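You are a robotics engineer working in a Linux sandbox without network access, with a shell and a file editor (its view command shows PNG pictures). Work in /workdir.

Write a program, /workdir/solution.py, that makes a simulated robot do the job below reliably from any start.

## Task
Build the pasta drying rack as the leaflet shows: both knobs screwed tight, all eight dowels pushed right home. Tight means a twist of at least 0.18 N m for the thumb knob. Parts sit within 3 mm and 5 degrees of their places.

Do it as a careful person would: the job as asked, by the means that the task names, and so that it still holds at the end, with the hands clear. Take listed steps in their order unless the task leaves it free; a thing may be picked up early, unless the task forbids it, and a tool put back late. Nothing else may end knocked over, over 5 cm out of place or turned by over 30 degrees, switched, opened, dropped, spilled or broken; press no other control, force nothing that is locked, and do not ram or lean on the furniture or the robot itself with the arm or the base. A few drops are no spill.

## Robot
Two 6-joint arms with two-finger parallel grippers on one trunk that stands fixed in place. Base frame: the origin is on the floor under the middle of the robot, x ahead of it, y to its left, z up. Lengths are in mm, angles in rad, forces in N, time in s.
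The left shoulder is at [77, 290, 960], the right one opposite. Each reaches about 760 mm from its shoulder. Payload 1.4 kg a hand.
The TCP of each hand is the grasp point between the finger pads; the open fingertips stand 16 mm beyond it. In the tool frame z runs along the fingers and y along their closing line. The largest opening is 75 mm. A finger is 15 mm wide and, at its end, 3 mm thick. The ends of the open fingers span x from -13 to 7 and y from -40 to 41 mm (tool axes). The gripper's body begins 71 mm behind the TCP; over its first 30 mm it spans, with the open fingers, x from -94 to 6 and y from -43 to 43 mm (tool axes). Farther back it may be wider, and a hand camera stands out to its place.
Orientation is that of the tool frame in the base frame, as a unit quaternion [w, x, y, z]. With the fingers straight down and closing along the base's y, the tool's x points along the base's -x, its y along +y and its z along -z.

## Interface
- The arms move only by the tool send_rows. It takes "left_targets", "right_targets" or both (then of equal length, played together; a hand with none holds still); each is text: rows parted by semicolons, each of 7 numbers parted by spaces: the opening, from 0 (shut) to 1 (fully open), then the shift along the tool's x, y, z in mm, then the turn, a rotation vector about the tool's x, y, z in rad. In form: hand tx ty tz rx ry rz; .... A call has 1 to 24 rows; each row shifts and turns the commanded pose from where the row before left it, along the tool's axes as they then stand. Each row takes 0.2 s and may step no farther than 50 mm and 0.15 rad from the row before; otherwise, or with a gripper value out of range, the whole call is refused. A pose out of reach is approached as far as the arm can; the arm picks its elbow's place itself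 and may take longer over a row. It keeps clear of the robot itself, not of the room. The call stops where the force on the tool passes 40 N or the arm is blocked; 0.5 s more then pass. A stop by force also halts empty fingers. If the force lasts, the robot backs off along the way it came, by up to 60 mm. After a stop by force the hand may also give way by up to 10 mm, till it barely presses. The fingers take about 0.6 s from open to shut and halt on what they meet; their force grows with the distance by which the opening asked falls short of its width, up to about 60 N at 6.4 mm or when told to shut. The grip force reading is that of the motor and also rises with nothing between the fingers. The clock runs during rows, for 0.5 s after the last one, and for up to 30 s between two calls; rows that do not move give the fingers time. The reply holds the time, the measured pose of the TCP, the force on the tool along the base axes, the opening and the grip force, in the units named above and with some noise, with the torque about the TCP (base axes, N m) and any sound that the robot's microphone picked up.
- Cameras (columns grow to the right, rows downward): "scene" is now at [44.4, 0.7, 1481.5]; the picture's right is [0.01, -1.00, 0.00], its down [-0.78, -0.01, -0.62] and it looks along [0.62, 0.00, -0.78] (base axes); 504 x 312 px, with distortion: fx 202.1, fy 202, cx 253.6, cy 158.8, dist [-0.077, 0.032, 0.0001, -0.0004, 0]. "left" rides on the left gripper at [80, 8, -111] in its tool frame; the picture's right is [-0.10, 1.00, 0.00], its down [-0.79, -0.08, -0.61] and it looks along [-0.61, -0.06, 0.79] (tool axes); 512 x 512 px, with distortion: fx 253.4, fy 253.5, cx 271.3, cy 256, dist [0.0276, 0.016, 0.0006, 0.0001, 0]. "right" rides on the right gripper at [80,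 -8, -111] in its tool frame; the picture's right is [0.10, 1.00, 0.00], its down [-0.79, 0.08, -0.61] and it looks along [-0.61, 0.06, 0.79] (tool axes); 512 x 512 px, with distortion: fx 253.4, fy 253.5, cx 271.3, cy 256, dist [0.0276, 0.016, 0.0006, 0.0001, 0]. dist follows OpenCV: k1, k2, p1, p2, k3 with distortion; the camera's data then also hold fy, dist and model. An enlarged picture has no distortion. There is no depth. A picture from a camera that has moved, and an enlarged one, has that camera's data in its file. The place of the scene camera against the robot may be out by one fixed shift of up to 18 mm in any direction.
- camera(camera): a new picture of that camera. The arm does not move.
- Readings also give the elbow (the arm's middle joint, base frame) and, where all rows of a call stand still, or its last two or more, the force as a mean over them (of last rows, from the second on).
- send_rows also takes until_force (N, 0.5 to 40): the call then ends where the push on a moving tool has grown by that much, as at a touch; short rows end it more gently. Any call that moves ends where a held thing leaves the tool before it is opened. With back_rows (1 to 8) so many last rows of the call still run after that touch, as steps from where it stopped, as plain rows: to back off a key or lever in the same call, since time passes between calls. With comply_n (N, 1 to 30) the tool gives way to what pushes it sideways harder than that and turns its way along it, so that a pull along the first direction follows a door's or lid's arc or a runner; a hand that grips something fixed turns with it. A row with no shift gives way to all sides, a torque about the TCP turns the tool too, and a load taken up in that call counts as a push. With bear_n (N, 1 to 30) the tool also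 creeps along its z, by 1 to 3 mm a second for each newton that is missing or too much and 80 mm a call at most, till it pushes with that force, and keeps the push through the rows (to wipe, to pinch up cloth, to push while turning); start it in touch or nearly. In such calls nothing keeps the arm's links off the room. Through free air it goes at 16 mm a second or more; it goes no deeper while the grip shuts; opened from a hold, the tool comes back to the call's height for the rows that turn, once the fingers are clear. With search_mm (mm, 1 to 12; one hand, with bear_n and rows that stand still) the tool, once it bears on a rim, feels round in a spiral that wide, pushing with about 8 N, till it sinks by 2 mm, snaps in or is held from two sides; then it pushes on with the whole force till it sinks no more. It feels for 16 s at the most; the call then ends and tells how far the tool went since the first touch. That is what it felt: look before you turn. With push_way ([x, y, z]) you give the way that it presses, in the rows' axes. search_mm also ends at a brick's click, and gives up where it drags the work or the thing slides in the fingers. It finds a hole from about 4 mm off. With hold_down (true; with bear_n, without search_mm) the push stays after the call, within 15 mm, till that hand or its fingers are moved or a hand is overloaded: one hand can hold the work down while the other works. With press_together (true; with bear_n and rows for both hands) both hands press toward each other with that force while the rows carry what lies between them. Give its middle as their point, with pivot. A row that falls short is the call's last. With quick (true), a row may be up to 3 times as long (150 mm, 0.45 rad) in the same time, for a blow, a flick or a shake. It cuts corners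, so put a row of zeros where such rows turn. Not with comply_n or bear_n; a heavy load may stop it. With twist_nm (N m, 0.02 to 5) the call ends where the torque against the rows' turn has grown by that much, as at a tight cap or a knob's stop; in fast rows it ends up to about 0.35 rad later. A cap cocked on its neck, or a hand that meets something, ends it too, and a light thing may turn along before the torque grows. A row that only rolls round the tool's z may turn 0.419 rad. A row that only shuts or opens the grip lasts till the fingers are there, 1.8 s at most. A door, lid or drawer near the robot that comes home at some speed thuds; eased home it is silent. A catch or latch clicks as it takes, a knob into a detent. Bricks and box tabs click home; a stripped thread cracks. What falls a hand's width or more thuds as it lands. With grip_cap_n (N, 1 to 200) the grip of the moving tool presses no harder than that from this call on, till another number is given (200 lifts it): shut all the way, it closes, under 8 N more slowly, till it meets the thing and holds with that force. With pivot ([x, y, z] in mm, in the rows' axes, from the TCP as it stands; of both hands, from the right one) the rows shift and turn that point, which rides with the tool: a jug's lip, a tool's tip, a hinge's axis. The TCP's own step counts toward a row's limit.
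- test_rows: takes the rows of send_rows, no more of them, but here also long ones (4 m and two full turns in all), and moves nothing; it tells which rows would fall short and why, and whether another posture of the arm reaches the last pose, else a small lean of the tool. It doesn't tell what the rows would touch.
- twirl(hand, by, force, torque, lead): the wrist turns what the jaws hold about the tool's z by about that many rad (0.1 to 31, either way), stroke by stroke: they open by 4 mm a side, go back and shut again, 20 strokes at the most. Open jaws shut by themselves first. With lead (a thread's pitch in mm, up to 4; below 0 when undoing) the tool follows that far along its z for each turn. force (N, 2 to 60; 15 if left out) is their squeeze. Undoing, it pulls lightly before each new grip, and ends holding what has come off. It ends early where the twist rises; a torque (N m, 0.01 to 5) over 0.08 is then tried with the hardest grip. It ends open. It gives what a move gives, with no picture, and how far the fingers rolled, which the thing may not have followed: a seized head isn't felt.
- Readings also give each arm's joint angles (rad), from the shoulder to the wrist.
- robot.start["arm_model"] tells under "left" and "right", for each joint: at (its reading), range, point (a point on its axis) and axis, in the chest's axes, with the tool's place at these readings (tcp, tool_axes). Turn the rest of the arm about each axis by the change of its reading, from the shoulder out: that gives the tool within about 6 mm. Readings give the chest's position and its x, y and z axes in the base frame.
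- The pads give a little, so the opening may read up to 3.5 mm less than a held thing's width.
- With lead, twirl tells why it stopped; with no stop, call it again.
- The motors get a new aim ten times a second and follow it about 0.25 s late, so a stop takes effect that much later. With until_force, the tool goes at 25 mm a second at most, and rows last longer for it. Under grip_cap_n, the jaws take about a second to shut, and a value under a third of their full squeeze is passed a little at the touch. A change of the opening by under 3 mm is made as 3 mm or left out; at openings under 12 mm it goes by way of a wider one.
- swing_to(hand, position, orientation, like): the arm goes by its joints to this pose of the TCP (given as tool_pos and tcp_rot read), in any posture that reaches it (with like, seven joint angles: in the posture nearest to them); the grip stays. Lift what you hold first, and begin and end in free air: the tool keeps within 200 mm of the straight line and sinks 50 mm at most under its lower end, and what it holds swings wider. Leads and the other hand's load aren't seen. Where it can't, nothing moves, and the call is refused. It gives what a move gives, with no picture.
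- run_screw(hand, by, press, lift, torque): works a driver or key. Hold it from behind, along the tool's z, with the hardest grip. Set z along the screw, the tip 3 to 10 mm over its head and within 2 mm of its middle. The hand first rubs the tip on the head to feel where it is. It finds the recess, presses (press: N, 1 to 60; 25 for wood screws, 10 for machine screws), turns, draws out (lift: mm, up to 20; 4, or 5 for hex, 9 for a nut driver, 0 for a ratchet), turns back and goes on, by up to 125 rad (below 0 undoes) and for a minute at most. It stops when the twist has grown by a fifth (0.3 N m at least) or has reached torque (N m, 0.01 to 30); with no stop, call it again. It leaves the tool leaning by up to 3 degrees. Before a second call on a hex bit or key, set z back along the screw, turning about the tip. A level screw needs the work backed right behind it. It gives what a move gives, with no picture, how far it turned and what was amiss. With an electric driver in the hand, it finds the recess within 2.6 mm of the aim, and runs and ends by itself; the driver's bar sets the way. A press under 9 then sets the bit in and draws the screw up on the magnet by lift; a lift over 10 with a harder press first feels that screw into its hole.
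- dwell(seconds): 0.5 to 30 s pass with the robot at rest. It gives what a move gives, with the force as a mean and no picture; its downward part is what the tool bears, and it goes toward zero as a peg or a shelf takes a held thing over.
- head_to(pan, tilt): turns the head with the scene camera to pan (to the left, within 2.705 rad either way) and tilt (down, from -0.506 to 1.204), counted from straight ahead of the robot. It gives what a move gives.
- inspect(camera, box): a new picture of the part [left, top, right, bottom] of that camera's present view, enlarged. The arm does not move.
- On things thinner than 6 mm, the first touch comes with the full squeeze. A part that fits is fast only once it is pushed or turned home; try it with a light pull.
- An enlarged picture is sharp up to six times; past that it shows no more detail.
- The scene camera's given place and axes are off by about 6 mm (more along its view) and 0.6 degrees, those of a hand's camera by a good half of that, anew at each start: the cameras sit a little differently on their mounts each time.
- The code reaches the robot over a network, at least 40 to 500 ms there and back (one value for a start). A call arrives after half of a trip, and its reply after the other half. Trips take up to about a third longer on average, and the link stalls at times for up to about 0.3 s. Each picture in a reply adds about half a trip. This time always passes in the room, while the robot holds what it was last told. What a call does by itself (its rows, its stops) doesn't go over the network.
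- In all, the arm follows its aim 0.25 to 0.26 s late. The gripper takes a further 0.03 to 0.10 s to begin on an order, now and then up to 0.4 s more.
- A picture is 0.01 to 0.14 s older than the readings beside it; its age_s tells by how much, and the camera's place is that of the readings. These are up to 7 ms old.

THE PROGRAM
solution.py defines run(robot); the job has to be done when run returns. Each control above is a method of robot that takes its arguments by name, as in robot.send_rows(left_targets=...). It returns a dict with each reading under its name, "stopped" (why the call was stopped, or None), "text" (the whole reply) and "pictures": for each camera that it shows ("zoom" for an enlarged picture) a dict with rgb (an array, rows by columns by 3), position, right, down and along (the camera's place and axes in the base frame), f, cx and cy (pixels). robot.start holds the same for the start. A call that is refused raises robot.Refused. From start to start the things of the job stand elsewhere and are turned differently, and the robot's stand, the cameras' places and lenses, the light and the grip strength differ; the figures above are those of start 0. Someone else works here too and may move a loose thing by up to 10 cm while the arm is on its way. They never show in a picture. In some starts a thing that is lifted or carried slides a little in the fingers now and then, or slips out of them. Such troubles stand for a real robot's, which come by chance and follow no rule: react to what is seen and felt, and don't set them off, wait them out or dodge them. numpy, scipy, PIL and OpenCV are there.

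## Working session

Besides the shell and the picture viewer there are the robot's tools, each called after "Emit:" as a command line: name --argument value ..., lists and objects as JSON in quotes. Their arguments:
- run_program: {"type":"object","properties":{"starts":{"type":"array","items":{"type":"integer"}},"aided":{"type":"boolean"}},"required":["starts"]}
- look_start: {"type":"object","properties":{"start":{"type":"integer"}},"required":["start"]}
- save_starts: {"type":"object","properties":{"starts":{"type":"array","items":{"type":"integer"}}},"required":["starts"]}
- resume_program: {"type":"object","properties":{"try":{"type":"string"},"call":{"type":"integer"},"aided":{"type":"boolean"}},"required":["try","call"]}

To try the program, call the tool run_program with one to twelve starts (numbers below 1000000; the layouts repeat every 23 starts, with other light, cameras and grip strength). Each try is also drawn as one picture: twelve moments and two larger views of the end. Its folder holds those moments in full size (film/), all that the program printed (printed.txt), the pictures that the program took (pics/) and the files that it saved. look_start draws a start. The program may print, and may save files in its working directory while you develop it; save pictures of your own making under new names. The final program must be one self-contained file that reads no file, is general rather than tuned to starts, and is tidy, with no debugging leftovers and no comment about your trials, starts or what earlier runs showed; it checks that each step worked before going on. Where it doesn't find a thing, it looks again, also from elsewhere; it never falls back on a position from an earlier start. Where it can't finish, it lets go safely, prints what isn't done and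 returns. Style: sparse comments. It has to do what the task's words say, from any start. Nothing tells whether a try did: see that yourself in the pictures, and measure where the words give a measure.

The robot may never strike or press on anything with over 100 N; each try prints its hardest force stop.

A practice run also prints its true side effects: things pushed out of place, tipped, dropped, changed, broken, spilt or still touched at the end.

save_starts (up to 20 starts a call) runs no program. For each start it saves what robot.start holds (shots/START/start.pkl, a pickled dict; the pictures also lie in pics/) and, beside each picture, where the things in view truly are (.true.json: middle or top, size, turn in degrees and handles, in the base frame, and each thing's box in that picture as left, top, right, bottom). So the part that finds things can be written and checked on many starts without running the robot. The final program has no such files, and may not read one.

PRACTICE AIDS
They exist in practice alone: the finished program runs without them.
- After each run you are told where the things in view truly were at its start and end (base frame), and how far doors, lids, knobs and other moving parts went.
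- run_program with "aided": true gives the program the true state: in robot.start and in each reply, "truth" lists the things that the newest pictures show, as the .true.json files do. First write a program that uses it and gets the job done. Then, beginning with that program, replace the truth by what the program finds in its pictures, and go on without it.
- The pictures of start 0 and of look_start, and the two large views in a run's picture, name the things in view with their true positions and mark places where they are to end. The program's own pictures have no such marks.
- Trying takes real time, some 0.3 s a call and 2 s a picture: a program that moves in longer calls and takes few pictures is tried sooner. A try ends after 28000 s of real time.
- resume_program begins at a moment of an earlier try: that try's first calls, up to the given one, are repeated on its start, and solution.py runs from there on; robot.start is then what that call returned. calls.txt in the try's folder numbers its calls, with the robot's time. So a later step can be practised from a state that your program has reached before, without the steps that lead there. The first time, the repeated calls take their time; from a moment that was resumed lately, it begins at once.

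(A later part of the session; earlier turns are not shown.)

Emit:
run_program --starts '[466,462,464,465,467,468,472,473,474,475,479,480]' --aided true

```text
start 466: the program ran to its end; ended at 1231 s after 1034 calls; force stops 0; side effects: none; picture: runs/064_start466/film.png
truly, at the start (base frame, mm): pasta rack foot middle [466.0, 126.0, 762.0], turned 106.0 degrees; pasta rack post middle [580.0, -44.0, 864.0], turned -91.0 degrees; pasta rack post middle [578.0, -124.0, 864.0], turned -91.0 degrees; pasta rack beam middle [469.0, 266.0, 767.0], turned 92.0 degrees; drying dowel middle [372.0, 390.0, 766.0], turned 179.0 degrees; drying dowel middle [412.0, 389.0, 766.0], turned 179.0 degrees; drying dowel middle [452.0, 389.0, 766.0], turned 179.0 degrees; drying dowel middle [492.0, 388.0, 766.0], turned 179.0 degrees; drying dowel middle [362.0, -210.0, 766.0], turned 179.0 degrees; drying dowel middle [402.0, -211.0, 766.0], turned 179.0 degrees; drying dowel middle [442.0, -211.0, 766.0], turned 179.0 degrees; drying dowel middle [482.0, -212.0, 766.0], turned 179.0 degrees; thumb knob middle [524.0, -63.0, 760.0], turned -65.0 degrees; thumb knob middle [341.0, -67.0, 760.0], turned 37.0 degrees; blue work board middle [482.0, 88.0, 754.0], turned -91.0 degrees
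truly, at the end (base frame, mm): pasta rack foot middle [407.0, 57.0, 762.0], turned 89.0 degrees; pasta rack post middle [507.0, 56.0, 866.0], turned -92.0 degrees; pasta rack post middle [308.0, 58.0, 866.0], turned -93.0 degrees; pasta rack beam middle [407.0, 57.0, 957.0], turned 89.0 degrees; drying dowel middle [473.0, 133.0, 955.0], turned 173.0 degrees; drying dowel middle [288.0, 153.0, 753.0], turned 40.0 degrees; drying dowel middle [429.0, 134.0, 955.0], turned 174.0 degrees; drying dowel middle [492.0, 388.0, 766.0], turned 179.0 degrees; drying dowel middle [362.0, -210.0, 766.0], turned 179.0 degrees; drying dowel middle [402.0, -211.0, 766.0], turned 179.0 degrees; drying dowel middle [442.0, -211.0, 766.0], turned 179.0 degrees; drying dowel middle [482.0, -212.0, 766.0], turned 179.0 degrees; thumb knob middle [308.0, 59.0, 980.0], turned 164.0 degrees; thumb knob middle [507.0, 56.0, 980.0], turned -170.0 degrees; blue work board middle [482.0, 88.0, 754.0], turned -91.0 degrees; yellow t-shirt middle [610.0, -497.0, 772.0], its own corners (two of the hem, then the upper outer ends) [[615.0, -576.0, 741.0], [606.0, -504.0, 741.0], [709.0, -448.0, 741.0], [534.0, -552.0, 741.0]], the middle of its top edge [633.0, -413.0, 745.0], 20% lying open
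DROP dowel 0.79 at [325.22 186.79 962.3 ] call 742
DROP  width 0.0 [([289.0, 153.0, 753.0], 36.0, 82)] foot [404.  55. 763.]
TROUBLE Trouble('the dowel slipped from the grip')
TROUBLE Trouble('the dowel has left its place')
TROUBLE Missing('the dowel is not in the fingers')
TROUBLE Missing('the dowel is not in the fingers')
TROUBLE Missing('the dowel is not in the fingers')
TROUBLE Missing('the dowel is not in the fingers')
TROUBLE Missing('the dowel is not in the fingers')
TROUBLE Missing('the dowel is not in the fingers')
TROUBLE Missing('the dowel is not in the fingers')
Traceback (most recent call last):

start 462: the program ran to its end; ended at 1904 s after 1349 calls; force stops 0; side effects: none; picture: runs/064_start462/film.png
truly, at the start (base frame, mm): pasta rack foot middle [517.0, 82.0, 762.0], turned -89.0 degrees; pasta rack post middle [599.0, -47.0, 864.0], turned -89.0 degrees; pasta rack post middle [600.0, -127.0, 864.0], turned -89.0 degrees; pasta rack beam middle [475.0, 221.0, 767.0], turned 103.0 degrees; drying dowel middle [377.0, 380.0, 766.0], turned -179.0 degrees; drying dowel middle [417.0, 381.0, 766.0], turned -179.0 degrees; drying dowel middle [457.0, 381.0, 766.0], turned -179.0 degrees; drying dowel middle [497.0, 382.0, 766.0], turned -179.0 degrees; drying dowel middle [387.0, -220.0, 766.0], turned -179.0 degrees; drying dowel middle [427.0, -219.0, 766.0], turned -179.0 degrees; drying dowel middle [467.0, -219.0, 766.0], turned -179.0 degrees; drying dowel middle [507.0, -218.0, 766.0], turned -179.0 degrees; thumb knob middle [531.0, -36.0, 760.0], turned -146.0 degrees; thumb knob middle [349.0, -90.0, 760.0], turned -6.0 degrees; blue work board middle [497.0, 82.0, 754.0], turned -89.0 degrees; yellow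 t-shirt middle [611.0, -497.0, 772.0], its own corners (two of the hem, then the upper outer ends) [[615.0, -576.0, 741.0], [607.0, -504.0, 741.0], [709.0, -448.0, 741.0], [534.0, -552.0, 741.0]], the middle of its top edge [633.0, -413.0, 745.0], 20% lying open
truly, at the end (base frame, mm): pasta rack foot middle [415.0, 70.0, 762.0], turned -91.0 degrees; pasta rack post middle [515.0, 68.0, 866.0], turned -93.0 degrees; pasta rack post middle [315.0, 71.0, 866.0], turned -93.0 degrees; pasta rack beam middle [415.0, 70.0, 957.0], turned 89.0 degrees; drying dowel middle [479.0, 146.0, 954.0], turned 174.0 degrees; drying dowel middle [436.0, 147.0, 954.0], turned 174.0 degrees; drying dowel middle [395.0, 147.0, 955.0], turned 173.0 degrees; drying dowel middle [353.0, 148.0, 954.0], turned 174.0 degrees; drying dowel middle [477.0, -8.0, 955.0], turned 5.0 degrees; drying dowel middle [434.0, -8.0, 955.0], turned 45.0 degrees; drying dowel middle [393.0, -7.0, 955.0], turned 92.0 degrees; drying dowel middle [350.0, -7.0, 955.0], turned 4.0 degrees; thumb knob middle [315.0, 71.0, 980.0], turned 83.0 degrees; thumb knob middle [515.0, 68.0, 980.0], turned 153.0 degrees; yellow t-shirt middle [611.0, -497.0, 772.0], its own corners (two of the hem, then the upper outer ends) [[615.0, -576.0, 741.0], [607.0, -504.0, 741.0], [709.0, -448.0, 741.0], [534.0, -552.0, 741.0]], the middle of its top edge [633.0, -413.0, 745.0], 20% lying open
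DROP dowel 0.93 at [352.53 -58.27 972.68] call 1224
DROP  width 0.0 [([352.0, -53.0, 769.0], 91.0, 98)] foot [418.  68. 761.]
TROUBLE Trouble('the dowel slipped from the grip')
TROUBLE Trouble('the dowel has left its place')
The rack is built; the knobs took 0.34 and 0.37 N m.
FINISHED call 1348 t 1891.4
FINISHED truth lean [0. 0.] knobs z [980.0, 980.0] side [-0.2 -1.2 -0.2 -0.2  0.2 -0.8  0.2 -0.8] out [ 0.  0. -0. -0.  0.  1.  0.  1.] z [-3. -3. -2. -3. -2. -2. -2. -2.]

start 464: the program ran to its end; ended at 1579 s after 1334 calls; force stops 0; side effects: none; picture: runs/064_start464/film.png
truly, at the start (base frame, mm): pasta rack foot middle [519.0, 50.0, 762.0], turned -82.0 degrees; pasta rack post middle [645.0, -110.0, 864.0], turned -91.0 degrees; pasta rack post middle [644.0, -190.0, 864.0], turned -91.0 degrees; pasta rack beam middle [569.0, 176.0, 767.0], turned -91.0 degrees; drying dowel middle [436.0, 323.0, 766.0], turned 179.0 degrees; drying dowel middle [476.0, 322.0, 766.0], turned 179.0 degrees; drying dowel middle [516.0, 321.0, 766.0], turned 179.0 degrees; drying dowel middle [556.0, 321.0, 766.0], turned 179.0 degrees; drying dowel middle [428.0, -277.0, 766.0], turned 179.0 degrees; drying dowel middle [468.0, -278.0, 766.0], turned 179.0 degrees; drying dowel middle [508.0, -278.0, 766.0], turned 179.0 degrees; drying dowel middle [548.0, -279.0, 766.0], turned 179.0 degrees; thumb knob middle [570.0, -139.0, 760.0], turned -84.0 degrees; thumb knob middle [447.0, -125.0, 760.0], turned 82.0 degrees; blue work board middle [547.0, 21.0, 754.0], turned -91.0 degrees
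truly, at the end (base frame, mm): pasta rack foot middle [459.0, 15.0, 762.0], turned -88.0 degrees; pasta rack post middle [559.0, 19.0, 866.0], turned -90.0 degrees; pasta rack post middle [359.0, 12.0, 866.0], turned -90.0 degrees; pasta rack beam middle [459.0, 15.0, 957.0], turned -88.0 degrees; drying dowel middle [518.0, 95.0, 955.0], turned -180.0 degrees; drying dowel middle [476.0, 93.0, 955.0], turned 178.0 degrees; drying dowel middle [434.0, 92.0, 955.0], turned 177.0 degrees; drying dowel middle [392.0, 90.0, 955.0], turned 178.0 degrees; drying dowel middle [399.0, -65.0, 955.0], turned -3.0 degrees; drying dowel middle [441.0, -63.0, 954.0], turned 8.0 degrees; drying dowel middle [524.0, -59.0, 955.0], turned 7.0 degrees; drying dowel middle [484.0, -62.0, 954.0], turned 9.0 degrees; thumb knob middle [359.0, 12.0, 980.0], turned 137.0 degrees; thumb knob middle [559.0, 19.0, 980.0], turned -51.0 degrees
DROP dowel 0.25 at [ 453.21 -250.14  842.02] call 980
DROP  width 0.0 [] foot [455.  14. 763.]
TROUBLE Trouble('the dowel slipped from the grip')
TROUBLE Trouble('the dowel has left its place')
The rack is built; the knobs took 0.37 and 0.35 N m.
FINISHED call 1333 t 1567.8
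FINISHED truth lean [0. 0.] knobs z [980.0, 980.0] side [-1.1 -1.1 -1.1 -1.2 -0.8  1.1  0.1  0.1] out [ 1.  0.  1.  0. -1.  1.  0.  1.] z [-2. -2. -2. -2. -2. -3. -3. -2.]

start 465: the program ran to its end; ended at 1600 s after 1451 calls; force stops 0; side effects: pasta dowel on the floor; picture: runs/064_start465/film.png
truly, at the start (base frame, mm): pasta rack foot middle [458.0, 6.0, 762.0], turned -90.0 degrees; pasta rack post middle [537.0, -125.0, 864.0], turned -90.0 degrees; pasta rack post middle [537.0, -205.0, 864.0], turned -90.0 degrees; pasta rack beam middle [328.0, 109.0, 767.0], turned 91.0 degrees; drying dowel middle [326.0, 307.0, 766.0], turned 180.0 degrees; drying dowel middle [366.0, 307.0, 766.0], turned 180.0 degrees; drying dowel middle [406.0, 307.0, 766.0], turned 180.0 degrees; drying dowel middle [446.0, 306.0, 766.0], turned 180.0 degrees; drying dowel middle [321.0, -293.0, 766.0], turned 180.0 degrees; drying dowel middle [361.0, -293.0, 766.0], turned 180.0 degrees; drying dowel middle [401.0, -293.0, 766.0], turned 180.0 degrees; drying dowel middle [441.0, -294.0, 766.0], turned 180.0 degrees; thumb knob middle [485.0, -128.0, 760.0], turned -44.0 degrees; thumb knob middle [351.0, -100.0, 760.0], turned -19.0 degrees; blue work board middle [438.0, 6.0, 754.0], turned -90.0 degrees
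truly, at the end (base frame, mm): pasta rack foot middle [417.0, -4.0, 762.0], turned -86.0 degrees; pasta rack post middle [317.0, -11.0, 866.0], turned 2.0 degrees; pasta rack post middle [517.0, 4.0, 866.0], turned -87.0 degrees; pasta rack beam middle [416.0, -4.0, 957.0], turned 94.0 degrees; drying dowel middle [474.0, 78.0, 955.0], turned 179.0 degrees; drying dowel middle [431.0, 75.0, 955.0], turned 179.0 degrees; drying dowel middle [389.0, 72.0, 955.0], turned -180.0 degrees; drying dowel middle [350.0, 69.0, 955.0], turned 91.0 degrees; drying dowel middle [483.0, -76.0, 955.0], turned 8.0 degrees; drying dowel middle [444.0, -79.0, 955.0], turned 92.0 degrees; drying dowel middle [400.0, -82.0, 955.0], turned 9.0 degrees; drying dowel middle [131.0, -503.0, 6.0], turned 114.0 degrees; thumb knob middle [317.0, -11.0, 980.0], turned -143.0 degrees; thumb knob middle [517.0, 4.0, 980.0], turned -157.0 degrees; pasta rack leaflet middle [753.0, 88.0, 873.0], turned -90.0 degrees; blue work board middle [438.0, 6.0, 754.0], turned -90.0 degrees
DROP knob 0.24 at [415.4  -91.24 868.36] call 308
DROP  width 0.0 [([485.0, -128.0, 760.0], -44.0, 0), ([425.0, -88.0, 760.0], -18.0, 0)] foot [421.   4. 763.]
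TROUBLE Trouble('the knob slipped from the grip')
TROUBLE Trouble('the fingers missed the knob')
DROP dowel 0.46 at [ 291.96 -273.86  889.15] call 1275
DROP  width 0.0 [([61.0, -345.0, 6.0], -66.0, 90)] foot [415.  -6. 764.]
TROUBLE Trouble('the dowel slipped from the grip')
TROUBLE Trouble('the dowel has left its place')
TROUBLE Trouble('no dowel lies where a hand can take it')
TROUBLE Trouble('no dowel lies where a hand can take it')
TROUBLE Trouble('no dowel lies where a hand can take it')
TROUBLE Trouble('no dowel lies where a hand can take it')
TROUBLE Missing('the dowel is not where it was')
Traceback (most recent call last):

start 467: the program ran to its end; ended at 1770 s after 1379 calls; force stops 0; side effects: none; picture: runs/064_start467/film.png
truly, at the start (base frame, mm): pasta rack foot middle [460.0, 38.0, 762.0], turned -90.0 degrees; pasta rack post middle [541.0, -91.0, 864.0], turned -90.0 degrees; pasta rack post middle [541.0, -171.0, 864.0], turned -90.0 degrees; pasta rack beam middle [459.0, 193.0, 767.0], turned -90.0 degrees; drying dowel middle [323.0, 337.0, 766.0], turned -180.0 degrees; drying dowel middle [363.0, 338.0, 766.0], turned -180.0 degrees; drying dowel middle [403.0, 338.0, 766.0], turned -180.0 degrees; drying dowel middle [443.0, 338.0, 766.0], turned -180.0 degrees; drying dowel middle [327.0, -263.0, 766.0], turned -180.0 degrees; drying dowel middle [367.0, -262.0, 766.0], turned -180.0 degrees; drying dowel middle [407.0, -262.0, 766.0], turned -180.0 degrees; drying dowel middle [447.0, -262.0, 766.0], turned -180.0 degrees; thumb knob middle [445.0, -124.0, 760.0], turned 164.0 degrees; thumb knob middle [303.0, -111.0, 760.0], turned -24.0 degrees; blue work board middle [440.0, 38.0, 754.0], turned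 -90.0 degrees; pasta rack leaflet middle [753.0, 162.0, 873.0], turned -97.0 degrees
truly, at the end (base frame, mm): pasta rack foot middle [414.0, 30.0, 762.0], turned -91.0 degrees; pasta rack post middle [314.0, 32.0, 866.0], turned -3.0 degrees; pasta rack post middle [513.0, 28.0, 866.0], turned -93.0 degrees; pasta rack beam middle [413.0, 30.0, 957.0], turned -91.0 degrees; drying dowel middle [478.0, 106.0, 954.0], turned 174.0 degrees; drying dowel middle [435.0, 107.0, 954.0], turned 174.0 degrees; drying dowel middle [393.0, 107.0, 955.0], turned 174.0 degrees; drying dowel middle [351.0, 108.0, 955.0], turned 175.0 degrees; drying dowel middle [349.0, -47.0, 955.0], turned 90.0 degrees; drying dowel middle [475.0, -48.0, 955.0], turned 39.0 degrees; drying dowel middle [433.0, -48.0, 955.0], turned 78.0 degrees; drying dowel middle [391.0, -47.0, 955.0], turned 99.0 degrees; thumb knob middle [513.0, 28.0, 980.0], turned 52.0 degrees; thumb knob middle [314.0, 32.0, 980.0], turned 52.0 degrees; yellow t-shirt middle [561.0, -547.0, 772.0], its own corners (two of the hem, then the upper outer ends) [[565.0, -626.0, 741.0], [557.0, -554.0, 741.0], [659.0, -498.0, 741.0], [484.0, -602.0, 741.0]], the middle of its top edge [583.0, -463.0, 745.0], 20% lying open; checked towel middle [574.0, 571.0, 764.0], its own corners [[472.0, 657.0, 745.0], [549.0, 577.0, 741.0], [692.0, 579.0, 741.0], [608.0, 462.0, 742.0]], 16% lying open
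TROUBLE Missing('the beam is not where it was')
DROP knob 0.63 at [ 468.91  -75.07 1040.4 ] call 339
DROP  width 0.0 [([445.0, -124.0, 760.0], 164.0, 0), ([450.0, -62.0, 760.0], -144.0, 180)] foot [418.  26. 762.]
TROUBLE Trouble('the knob slipped from the grip')
DROP dowel 0.44 at [ 421.6  -197.57  882.53] call 1017
DROP  width 0.0 [([499.0, -155.0, 758.0], -151.0, 90)] foot [417.  27. 762.]
TROUBLE Trouble('the dowel slipped from the grip')
TROUBLE Trouble('the dowel has left its place')
The rack is built; the knobs took 0.39 and 0.35 N m.
FINISHED call 1378 t 1757.3
FINISHED truth lean [-1.  0.] knobs z [980.0, 980.0] side [ 0.5 -0.5 -0.5 -0.5  0.5  0.5  0.5  0.5] out [ 0.  0. -0. -0. -0.  1.  0.  1.] z [-3. -3. -2. -2. -2. -2. -2. -2.]

start 468: the program ran to its end; ended at 1526 s after 1286 calls; force stops 0; side effects: none; picture: runs/064_start468/film.png
truly, at the start (base frame, mm): pasta rack foot middle [436.0, 90.0, 762.0], turned 80.0 degrees; pasta rack post middle [592.0, -51.0, 864.0], turned -89.0 degrees; pasta rack post middle [594.0, -131.0, 864.0], turned -89.0 degrees; pasta rack beam middle [505.0, 232.0, 767.0], turned -89.0 degrees; drying dowel middle [366.0, 374.0, 766.0], turned -179.0 degrees; drying dowel middle [406.0, 375.0, 766.0], turned -179.0 degrees; drying dowel middle [446.0, 376.0, 766.0], turned -179.0 degrees; drying dowel middle [486.0, 377.0, 766.0], turned -179.0 degrees; drying dowel middle [381.0, -226.0, 766.0], turned -179.0 degrees; drying dowel middle [421.0, -225.0, 766.0], turned -179.0 degrees; drying dowel middle [461.0, -224.0, 766.0], turned -179.0 degrees; drying dowel middle [501.0, -223.0, 766.0], turned -179.0 degrees; thumb knob middle [483.0, -98.0, 760.0], turned -112.0 degrees; thumb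 knob middle [347.0, -65.0, 760.0], turned 54.0 degrees; blue work board middle [489.0, 77.0, 754.0], turned -89.0 degrees
truly, at the end (base frame, mm): pasta rack foot middle [415.0, 57.0, 762.0], turned 87.0 degrees; pasta rack post middle [514.0, 51.0, 866.0], turned -95.0 degrees; pasta rack post middle [315.0, 62.0, 866.0], turned -95.0 degrees; pasta rack beam middle [415.0, 56.0, 957.0], turned -93.0 degrees; drying dowel middle [484.0, 130.0, 955.0], turned 170.0 degrees; drying dowel middle [442.0, 132.0, 955.0], turned 84.0 degrees; drying dowel middle [397.0, 135.0, 954.0], turned 173.0 degrees; drying dowel middle [356.0, 137.0, 955.0], turned 171.0 degrees; drying dowel middle [473.0, -24.0, 955.0], turned 1.0 degrees; drying dowel middle [432.0, -22.0, 955.0], turned 85.0 degrees; drying dowel middle [430.0, -399.0, 753.0], turned 92.0 degrees; drying dowel middle [390.0, -20.0, 955.0], turned 81.0 degrees; thumb knob middle [315.0, 62.0, 980.0], turned 153.0 degrees; thumb knob middle [514.0, 51.0, 980.0], turned -140.0 degrees; yellow t-shirt middle [610.0, -497.0, 772.0], its own corners (two of the hem, then the upper outer ends) [[615.0, -576.0, 741.0], [606.0, -504.0, 741.0], [709.0, -448.0, 741.0], [534.0, -552.0, 741.0]], the middle of its top edge [633.0, -413.0, 745.0], 20% lying open; checked towel middle [625.0, 620.0, 764.0], its own corners [[522.0, 706.0, 745.0], [599.0, 626.0, 741.0], [743.0, 628.0, 741.0], [659.0, 512.0, 742.0]], 16% lying open
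TROUBLE Missing('the beam is not where it was')
DROP dowel 0.15 at [ 435.36 -394.38  855.04] call 1114
DROP  width 0.0 [([430.0, -399.0, 753.0], 92.0, 95)] foot [415.  57. 763.]
TROUBLE Trouble('the dowel slipped from the grip')
TROUBLE Trouble('the dowel has left its place')
TROUBLE Trouble('no dowel lies where a hand can take it')
TROUBLE Trouble('no dowel lies where a hand can take it')
TROUBLE Trouble('no dowel lies where a hand can take it')
TROUBLE Trouble('no dowel lies where a hand can take it')
TROUBLE Trouble('no dowel lies where a hand can take it')
TROUBLE Trouble('no dowel lies where a hand can take it')
TROUBLE Trouble('no dowel lies where a hand can take it')
Traceback (most recent call last):

start 472: the program ran to its end; ended at 1415 s after 1273 calls; force stops 0; side effects: none; picture: runs/064_start472/film.png
truly, at the start (base frame, mm): pasta rack foot middle [457.0, 21.0, 762.0], turned -91.0 degrees; pasta rack post middle [535.0, -111.0, 864.0], turned -91.0 degrees; pasta rack post middle [533.0, -191.0, 864.0], turned -91.0 degrees; pasta rack beam middle [471.0, 144.0, 767.0], turned -83.0 degrees; drying dowel middle [328.0, 323.0, 766.0], turned 179.0 degrees; drying dowel middle [368.0, 322.0, 766.0], turned 179.0 degrees; drying dowel middle [408.0, 322.0, 766.0], turned 179.0 degrees; drying dowel middle [448.0, 321.0, 766.0], turned 179.0 degrees; drying dowel middle [316.0, -277.0, 766.0], turned 179.0 degrees; drying dowel middle [356.0, -278.0, 766.0], turned 179.0 degrees; drying dowel middle [396.0, -278.0, 766.0], turned 179.0 degrees; drying dowel middle [436.0, -279.0, 766.0], turned 179.0 degrees; thumb knob middle [460.0, -145.0, 760.0], turned -4.0 degrees; thumb knob middle [352.0, -130.0, 760.0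], turned -178.0 degrees; blue work board middle [437.0, 21.0, 754.0], turned -91.0 degrees; yellow t-shirt middle [560.0, -547.0, 772.0], its own corners (two of the hem, then the upper outer ends) [[565.0, -626.0, 741.0], [556.0, -554.0, 741.0], [659.0, -498.0, 741.0], [484.0, -602.0, 741.0]], the middle of its top edge [583.0, -463.0, 745.0], 20% lying open
truly, at the end (base frame, mm): pasta rack foot middle [409.0, 11.0, 762.0], turned -91.0 degrees; pasta rack post middle [309.0, 13.0, 866.0], turned -3.0 degrees; pasta rack post middle [509.0, 9.0, 866.0], turned -93.0 degrees; pasta rack beam middle [409.0, 11.0, 957.0], turned -91.0 degrees; drying dowel middle [474.0, 87.0, 954.0], turned 173.0 degrees; drying dowel middle [431.0, 88.0, 955.0], turned 174.0 degrees; drying dowel middle [389.0, 89.0, 955.0], turned 174.0 degrees; drying dowel middle [347.0, 89.0, 955.0], turned 174.0 degrees; drying dowel middle [344.0, -65.0, 955.0], turned 172.0 degrees; drying dowel middle [386.0, -66.0, 955.0], turned 4.0 degrees; drying dowel middle [470.0, -68.0, 955.0], turned 3.0 degrees; drying dowel middle [428.0, -67.0, 955.0], turned 91.0 degrees; thumb knob middle [309.0, 13.0, 980.0], turned -82.0 degrees; thumb knob middle [509.0, 9.0, 980.0], turned -5.0 degrees; yellow t-shirt middle [560.0, -547.0, 772.0], its own corners (two of the hem, then the upper outer ends) [[565.0, -626.0, 741.0], [556.0, -554.0, 741.0], [659.0, -498.0, 741.0], [484.0, -602.0, 741.0]], the middle of its top edge [583.0, -463.0, 745.0], 20% lying open; checked towel middle [575.0, 570.0, 764.0], its own corners [[472.0, 656.0, 745.0], [549.0, 576.0, 741.0], [693.0, 578.0, 741.0], [609.0, 462.0, 742.0]], 16% lying open
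DROP dowel 0.14 at [ 333.2  -270.4   819.98] call 940
DROP  width 0.0 [] foot [413.  12. 761.]
TROUBLE Trouble('the dowel slipped from the grip')
TROUBLE Trouble('the dowel has left its place')
The rack is built; the knobs took 0.37 and 0.36 N m.
FINISHED call 1272 t 1404.0
FINISHED truth lean [0. 0.] knobs z [980.0, 980.0] side [ 0. -1. -1. -1.  0.  0. -0. -0.] out [ 1.  1.  0. -1.  0.  0.  1.  1.] z [-3. -2. -2. -2. -2. -2. -2. -2.]

start 473: the program ran to its end; ended at 1755 s after 1282 calls; force stops 0; side effects: none; picture: runs/064_start473/film.png
truly, at the start (base frame, mm): pasta rack foot middle [451.0, 9.0, 762.0], turned -92.0 degrees; pasta rack post middle [526.0, -124.0, 864.0], turned -92.0 degrees; pasta rack post middle [523.0, -204.0, 864.0], turned -92.0 degrees; pasta rack beam middle [459.0, 115.0, 767.0], turned 86.0 degrees; drying dowel middle [329.0, 314.0, 766.0], turned 178.0 degrees; drying dowel middle [369.0, 313.0, 766.0], turned 178.0 degrees; drying dowel middle [408.0, 311.0, 766.0], turned 178.0 degrees; drying dowel middle [448.0, 310.0, 766.0], turned 178.0 degrees; drying dowel middle [304.0, -285.0, 766.0], turned 178.0 degrees; drying dowel middle [344.0, -287.0, 766.0], turned 178.0 degrees; drying dowel middle [384.0, -288.0, 766.0], turned 178.0 degrees; drying dowel middle [424.0, -290.0, 766.0], turned 178.0 degrees; thumb knob middle [439.0, -108.0, 760.0], turned -166.0 degrees; thumb knob middle [296.0, -95.0, 760.0], turned -53.0 degrees; blue work board middle [431.0, 10.0, 754.0], turned -92.0 degrees
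truly, at the end (base frame, mm): pasta rack foot middle [414.0, 1.0, 762.0], turned -94.0 degrees; pasta rack post middle [314.0, 8.0, 866.0], turned -6.0 degrees; pasta rack post middle [514.0, -6.0, 866.0], turned -96.0 degrees; pasta rack beam middle [414.0, 1.0, 957.0], turned 86.0 degrees; drying dowel middle [483.0, 74.0, 955.0], turned 170.0 degrees; drying dowel middle [440.0, 76.0, 955.0], turned 171.0 degrees; drying dowel middle [398.0, 79.0, 955.0], turned 172.0 degrees; drying dowel middle [356.0, 82.0, 955.0], turned 172.0 degrees; drying dowel middle [472.0, -81.0, 955.0], turned 78.0 degrees; drying dowel middle [430.0, -78.0, 955.0], turned 84.0 degrees; drying dowel middle [388.0, -75.0, 955.0], turned -4.0 degrees; drying dowel middle [347.0, -72.0, 955.0], turned 85.0 degrees; thumb knob middle [314.0, 8.0, 980.0], turned 70.0 degrees; thumb knob middle [514.0, -6.0, 980.0], turned 134.0 degrees; yellow t-shirt middle [560.0, -547.0, 772.0], its own corners (two of the hem, then the upper outer ends) [[565.0, -626.0, 741.0], [556.0, -554.0, 741.0], [659.0, -498.0, 741.0], [484.0, -602.0, 741.0]], the middle of its top edge [583.0, -463.0, 745.0], 20% lying open; checked towel middle [575.0, 570.0, 764.0], its own corners [[472.0, 656.0, 745.0], [549.0, 576.0, 741.0], [693.0, 578.0, 741.0], [609.0, 462.0, 742.0]], 16% lying open
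DROP knob 0.45 at [384.45 -58.88 947.93] call 371
DROP  width 0.0 [([439.0, -108.0, 760.0], -166.0, 0), ([370.0, -55.0, 780.0], -55.0, 0)] foot [416.   2. 762.]
TROUBLE Trouble('the knob slipped from the grip')
DROP dowel 0.32 at [ 369.5  -277.65  900.8 ] call 1090
DROP  width 0.0 [([348.0, -271.0, 768.0], 3.0, 87)] foot [416.   2. 763.]
TROUBLE Trouble('the dowel slipped from the grip')
TROUBLE Trouble('the dowel has left its place')
The rack is built; the knobs took 0.41 and 0.39 N m.
FINISHED call 1281 t 1742.0
FINISHED truth lean [0. 0.] knobs z [980.0, 980.0] side [ 1.3  0.3  0.2  0.1 -0.  -0.1 -0.2  0.7] out [ 0. -1. -0.  0.  1.  1.  0.  0.] z [-2. -2. -2. -2. -2. -2. -2. -2.]

start 474: the program ran to its end; ended at 2128 s after 1269 calls; force stops 0; side effects: none; picture: runs/064_start474/film.png
truly, at the start (base frame, mm): pasta rack foot middle [516.0, -36.0, 762.0], turned -90.0 degrees; pasta rack post middle [596.0, -166.0, 864.0], turned -90.0 degrees; pasta rack post middle [596.0, -246.0, 864.0], turned -90.0 degrees; pasta rack beam middle [516.0, 119.0, 767.0], turned -90.0 degrees; drying dowel middle [381.0, 264.0, 766.0], turned -180.0 degrees; drying dowel middle [421.0, 264.0, 766.0], turned -180.0 degrees; drying dowel middle [461.0, 264.0, 766.0], turned -180.0 degrees; drying dowel middle [501.0, 264.0, 766.0], turned -180.0 degrees; drying dowel middle [381.0, -336.0, 766.0], turned -180.0 degrees; drying dowel middle [421.0, -336.0, 766.0], turned -180.0 degrees; drying dowel middle [461.0, -336.0, 766.0], turned -180.0 degrees; drying dowel middle [501.0, -336.0, 766.0], turned -180.0 degrees; thumb knob middle [486.0, -176.0, 760.0], turned -90.0 degrees; thumb knob middle [341.0, -147.0, 760.0], turned -151.0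 degrees; blue work board middle [496.0, -36.0, 754.0], turned -90.0 degrees; checked towel middle [624.0, 520.0, 764.0], its own corners [[522.0, 606.0, 745.0], [599.0, 526.0, 741.0], [743.0, 528.0, 741.0], [658.0, 412.0, 742.0]], 16% lying open
truly, at the end (base frame, mm): pasta rack foot middle [416.0, -17.0, 762.0], turned -95.0 degrees; pasta rack post middle [316.0, -8.0, 866.0], turned -7.0 degrees; pasta rack post middle [515.0, -26.0, 866.0], turned -97.0 degrees; pasta rack beam middle [416.0, -17.0, 957.0], turned -95.0 degrees; drying dowel middle [485.0, 55.0, 955.0], turned 169.0 degrees; drying dowel middle [443.0, 59.0, 955.0], turned 170.0 degrees; drying dowel middle [402.0, 62.0, 955.0], turned 96.0 degrees; drying dowel middle [360.0, 66.0, 955.0], turned 87.0 degrees; drying dowel middle [472.0, -99.0, 955.0], turned 44.0 degrees; drying dowel middle [429.0, -95.0, 955.0], turned 82.0 degrees; drying dowel middle [387.0, -92.0, 955.0], turned 175.0 degrees; drying dowel middle [346.0, -88.0, 955.0], turned 0.0 degrees; thumb knob middle [316.0, -8.0, 980.0], turned 158.0 degrees; thumb knob middle [515.0, -26.0, 980.0], turned -6.0 degrees; checked towel middle [624.0, 520.0, 764.0], its own corners [[522.0, 606.0, 745.0], [599.0, 526.0, 741.0], [743.0, 528.0, 741.0], [658.0, 412.0, 742.0]], 16% lying open; yellow t-shirt middle [610.0, -597.0, 772.0], its own corners (two of the hem, then the upper outer ends) [[615.0, -676.0, 741.0], [606.0, -604.0, 741.0], [709.0, -548.0, 741.0], [534.0, -652.0, 741.0]], the middle of its top edge [633.0, -513.0, 745.0], 20% lying open
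DROP dowel 0.42 at [ 421.8  -301.63  919.91] call 1067
DROP  width 0.0 [([420.0, -336.0, 758.0], 89.0, 90)] foot [415. -14. 762.]
TROUBLE Trouble('the dowel slipped from the grip')
TROUBLE Trouble('the dowel has left its place')
The rack is built; the knobs took 0.41 and 0.35 N m.
FINISHED call 1268 t 2113.5
FINISHED truth lean [0. 0.] knobs z [980.0, 980.0] side [ 0.1 -0.   0.8  0.7 -0.7 -1.9 -2.  -1.2] out [ 0.  1.  1.  1.  0. -0.  0. -1.] z [-2. -2. -2. -2. -2. -2. -2. -2.]

start 475: the program ran to its end; ended at 1850 s after 1522 calls; force stops 0; side effects: none; picture: runs/064_start475/film.png
truly, at the start (base frame, mm): pasta rack foot middle [555.0, -23.0, 762.0], turned -93.0 degrees; pasta rack post middle [629.0, -156.0, 864.0], turned -93.0 degrees; pasta rack post middle [626.0, -236.0, 864.0], turned -93.0 degrees; pasta rack beam middle [411.0, 116.0, 767.0], turned 79.0 degrees; drying dowel middle [434.0, 283.0, 766.0], turned 177.0 degrees; drying dowel middle [474.0, 281.0, 766.0], turned 177.0 degrees; drying dowel middle [514.0, 279.0, 766.0], turned 177.0 degrees; drying dowel middle [554.0, 278.0, 766.0], turned 177.0 degrees; drying dowel middle [407.0, -316.0, 766.0], turned 177.0 degrees; drying dowel middle [447.0, -318.0, 766.0], turned 177.0 degrees; drying dowel middle [487.0, -320.0, 766.0], turned 177.0 degrees; drying dowel middle [527.0, -322.0, 766.0], turned 177.0 degrees; thumb knob middle [544.0, -191.0, 760.0], turned -4.0 degrees; thumb knob middle [395.0, -164.0, 760.0], turned -153.0 degrees; blue work board middle [535.0, -22.0, 754.0], turned -93.0 degrees
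truly, at the end (base frame, mm): pasta rack foot middle [451.0, -24.0, 762.0], turned -91.0 degrees; pasta rack post middle [551.0, -26.0, 866.0], turned -93.0 degrees; pasta rack post middle [351.0, -23.0, 866.0], turned -93.0 degrees; pasta rack beam middle [450.0, -24.0, 957.0], turned 89.0 degrees; drying dowel middle [389.0, 54.0, 955.0], turned 0.0 degrees; drying dowel middle [515.0, 52.0, 955.0], turned 173.0 degrees; drying dowel middle [473.0, 53.0, 955.0], turned 94.0 degrees; drying dowel middle [430.0, 53.0, 955.0], turned 174.0 degrees; drying dowel middle [511.0, -103.0, 955.0], turned 1.0 degrees; drying dowel middle [469.0, -102.0, 955.0], turned 4.0 degrees; drying dowel middle [428.0, -101.0, 955.0], turned 14.0 degrees; drying dowel middle [385.0, -100.0, 955.0], turned 14.0 degrees; thumb knob middle [551.0, -26.0, 980.0], turned -142.0 degrees; thumb knob middle [351.0, -23.0, 980.0], turned 99.0 degrees
DROP knob 0.67 at [ 564.71 -148.11 1000.99] call 405
DROP  width 0.0 [([544.0, -191.0, 760.0], -4.0, 0), ([575.0, -158.0, 760.0], -106.0, 0)] foot [448. -25. 763.]
TROUBLE Trouble('the knob slipped from the grip')
DROP dowel 0.88 at [509.7  112.36 942.05] call 794
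DROP  width 0.0 [([551.0, 110.0, 758.0], -2.0, 90)] foot [448. -25. 763.]
TROUBLE Trouble('the dowel slipped from the grip')
TROUBLE Trouble('the dowel has left its place')
The rack is built; the knobs took 0.33 and 0.33 N m.
FINISHED call 1521 t 1838.8
FINISHED truth lean [-1.  0.] knobs z [980.0, 980.0] side [ 0.6  0.6 -0.4  0.6 -0.6 -0.6  0.4 -0.6] out [ 0.  0. -0. -0.  1.  1.  0.  0.] z [-2. -2. -2. -2. -2. -2. -2. -2.]

start 479: the program ran to its end; ended at 1765 s after 1318 calls; force stops 0; side effects: none; picture: runs/064_start479/film.png
truly, at the start (base frame, mm): pasta rack foot middle [457.0, -40.0, 762.0], turned -116.0 degrees; pasta rack post middle [628.0, -173.0, 864.0], turned -92.0 degrees; pasta rack post middle [625.0, -253.0, 864.0], turned -92.0 degrees; pasta rack beam middle [494.0, 110.0, 767.0], turned 89.0 degrees; drying dowel middle [431.0, 265.0, 766.0], turned 178.0 degrees; drying dowel middle [471.0, 264.0, 766.0], turned 178.0 degrees; drying dowel middle [511.0, 262.0, 766.0], turned 178.0 degrees; drying dowel middle [551.0, 261.0, 766.0], turned 178.0 degrees; drying dowel middle [407.0, -334.0, 766.0], turned 178.0 degrees; drying dowel middle [447.0, -336.0, 766.0], turned 178.0 degrees; drying dowel middle [487.0, -337.0, 766.0], turned 178.0 degrees; drying dowel middle [527.0, -339.0, 766.0], turned 178.0 degrees; thumb knob middle [538.0, -187.0, 760.0], turned 178.0 degrees; thumb knob middle [369.0, -190.0, 760.0], turned -51.0 degrees; blue work board middle [534.0, -39.0, 754.0], turned -92.0 degrees
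truly, at the end (base frame, mm): pasta rack foot middle [445.0, -12.0, 762.0], turned -92.0 degrees; pasta rack post middle [345.0, -8.0, 866.0], turned -94.0 degrees; pasta rack post middle [545.0, -15.0, 866.0], turned -94.0 degrees; pasta rack beam middle [445.0, -12.0, 957.0], turned 88.0 degrees; drying dowel middle [510.0, 63.0, 954.0], turned 176.0 degrees; drying dowel middle [468.0, 64.0, 955.0], turned 173.0 degrees; drying dowel middle [384.0, 67.0, 955.0], turned 173.0 degrees; drying dowel middle [426.0, 66.0, 954.0], turned 172.0 degrees; drying dowel middle [505.0, -92.0, 955.0], turned 2.0 degrees; drying dowel middle [463.0, -90.0, 955.0], turned 86.0 degrees; drying dowel middle [421.0, -89.0, 955.0], turned 7.0 degrees; drying dowel middle [378.0, -87.0, 955.0], turned 3.0 degrees; thumb knob middle [345.0, -8.0, 980.0], turned -114.0 degrees; thumb knob middle [545.0, -15.0, 980.0], turned -161.0 degrees
DROP knob 0.59 at [ 519.27  -58.27 1053.43] call 489
DROP  width 0.0 [([498.0, -71.0, 780.0], 23.0, 180), ([545.0, -15.0, 980.0], -161.0, 0)] foot [442. -12. 762.]
TROUBLE Trouble('the knob slipped from the grip')
DROP dowel 0.92 at [425.7  129.   953.34] call 848
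DROP  width 0.0 [([428.0, 126.0, 758.0], -180.0, 90)] foot [443. -12. 762.]
TROUBLE Trouble('the dowel slipped from the grip')
TROUBLE Trouble('the dowel has left its place')
The rack is built; the knobs took 0.37 and 0.43 N m.
FINISHED call 1317 t 1752.4
FINISHED truth lean [0. 0.] knobs z [980.0, 980.0] side [-0.6 -0.6 -0.6 -0.6 -0.3 -0.4 -0.4 -1.4] out [ 0. -0.  0. -0.  1.  0.  1.  0.] z [-3. -2. -3. -2. -2. -2. -2. -2.]

start 480: the program ran to its end; ended at 1650 s after 1476 calls; force stops 0; side effects: none; picture: runs/064_start480/film.png
truly, at the start (base frame, mm): pasta rack foot middle [551.0, -2.0, 762.0], turned 76.0 degrees; pasta rack post middle [646.0, -155.0, 864.0], turned -89.0 degrees; pasta rack post middle [646.0, -235.0, 864.0], turned -89.0 degrees; pasta rack beam middle [563.0, 129.0, 767.0], turned -89.0 degrees; drying dowel middle [426.0, 273.0, 766.0], turned -179.0 degrees; drying dowel middle [466.0, 273.0, 766.0], turned -179.0 degrees; drying dowel middle [506.0, 274.0, 766.0], turned -179.0 degrees; drying dowel middle [546.0, 274.0, 766.0], turned -179.0 degrees; drying dowel middle [432.0, -327.0, 766.0], turned -179.0 degrees; drying dowel middle [472.0, -327.0, 766.0], turned -179.0 degrees; drying dowel middle [512.0, -326.0, 766.0], turned -179.0 degrees; drying dowel middle [552.0, -326.0, 766.0], turned -179.0 degrees; thumb knob middle [552.0, -148.0, 760.0], turned 2.0 degrees; thumb knob middle [407.0, -160.0, 760.0], turned 76.0 degrees; blue work board middle [544.0, -26.0, 754.0], turned -89.0 degrees
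truly, at the end (base frame, mm): pasta rack foot middle [463.0, -5.0, 762.0], turned 90.0 degrees; pasta rack post middle [563.0, -5.0, 866.0], turned -91.0 degrees; pasta rack post middle [363.0, -6.0, 866.0], turned -92.0 degrees; pasta rack beam middle [463.0, -6.0, 957.0], turned -90.0 degrees; drying dowel middle [525.0, 72.0, 954.0], turned 178.0 degrees; drying dowel middle [484.0, 72.0, 955.0], turned 175.0 degrees; drying dowel middle [442.0, 72.0, 955.0], turned 111.0 degrees; drying dowel middle [401.0, 71.0, 955.0], turned 92.0 degrees; drying dowel middle [526.0, -83.0, 955.0], turned 5.0 degrees; drying dowel middle [401.0, -83.0, 955.0], turned 1.0 degrees; drying dowel middle [485.0, -83.0, 955.0], turned 6.0 degrees; drying dowel middle [442.0, -83.0, 955.0], turned 5.0 degrees; thumb knob middle [363.0, -6.0, 980.0], turned -128.0 degrees; thumb knob middle [563.0, -5.0, 980.0], turned -22.0 degrees
TROUBLE Missing('the knob is not where it was')
DROP dowel 0.93 at [ 474.5  -160.18  941.04] call 1119
DROP  width 0.0 [([477.0, -155.0, 758.0], -10.0, 90)] foot [463.  -9. 764.]
TROUBLE Trouble('the dowel slipped from the grip')
TROUBLE Trouble('the dowel has left its place')
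The rack is built; the knobs took 0.43 and 0.35 N m.
FINISHED call 1475 t 1638.7
FINISHED truth lean [ 0. -1.] knobs z [980.0, 980.0] side [-1.1 -0.1 -0.1  0.9  0.1  1.1  0.1  1.1] out [ 1.  1.  1. -0. -0. -0.  0.  0.] z [-3. -2. -2. -2. -2. -2. -2. -2.]
```

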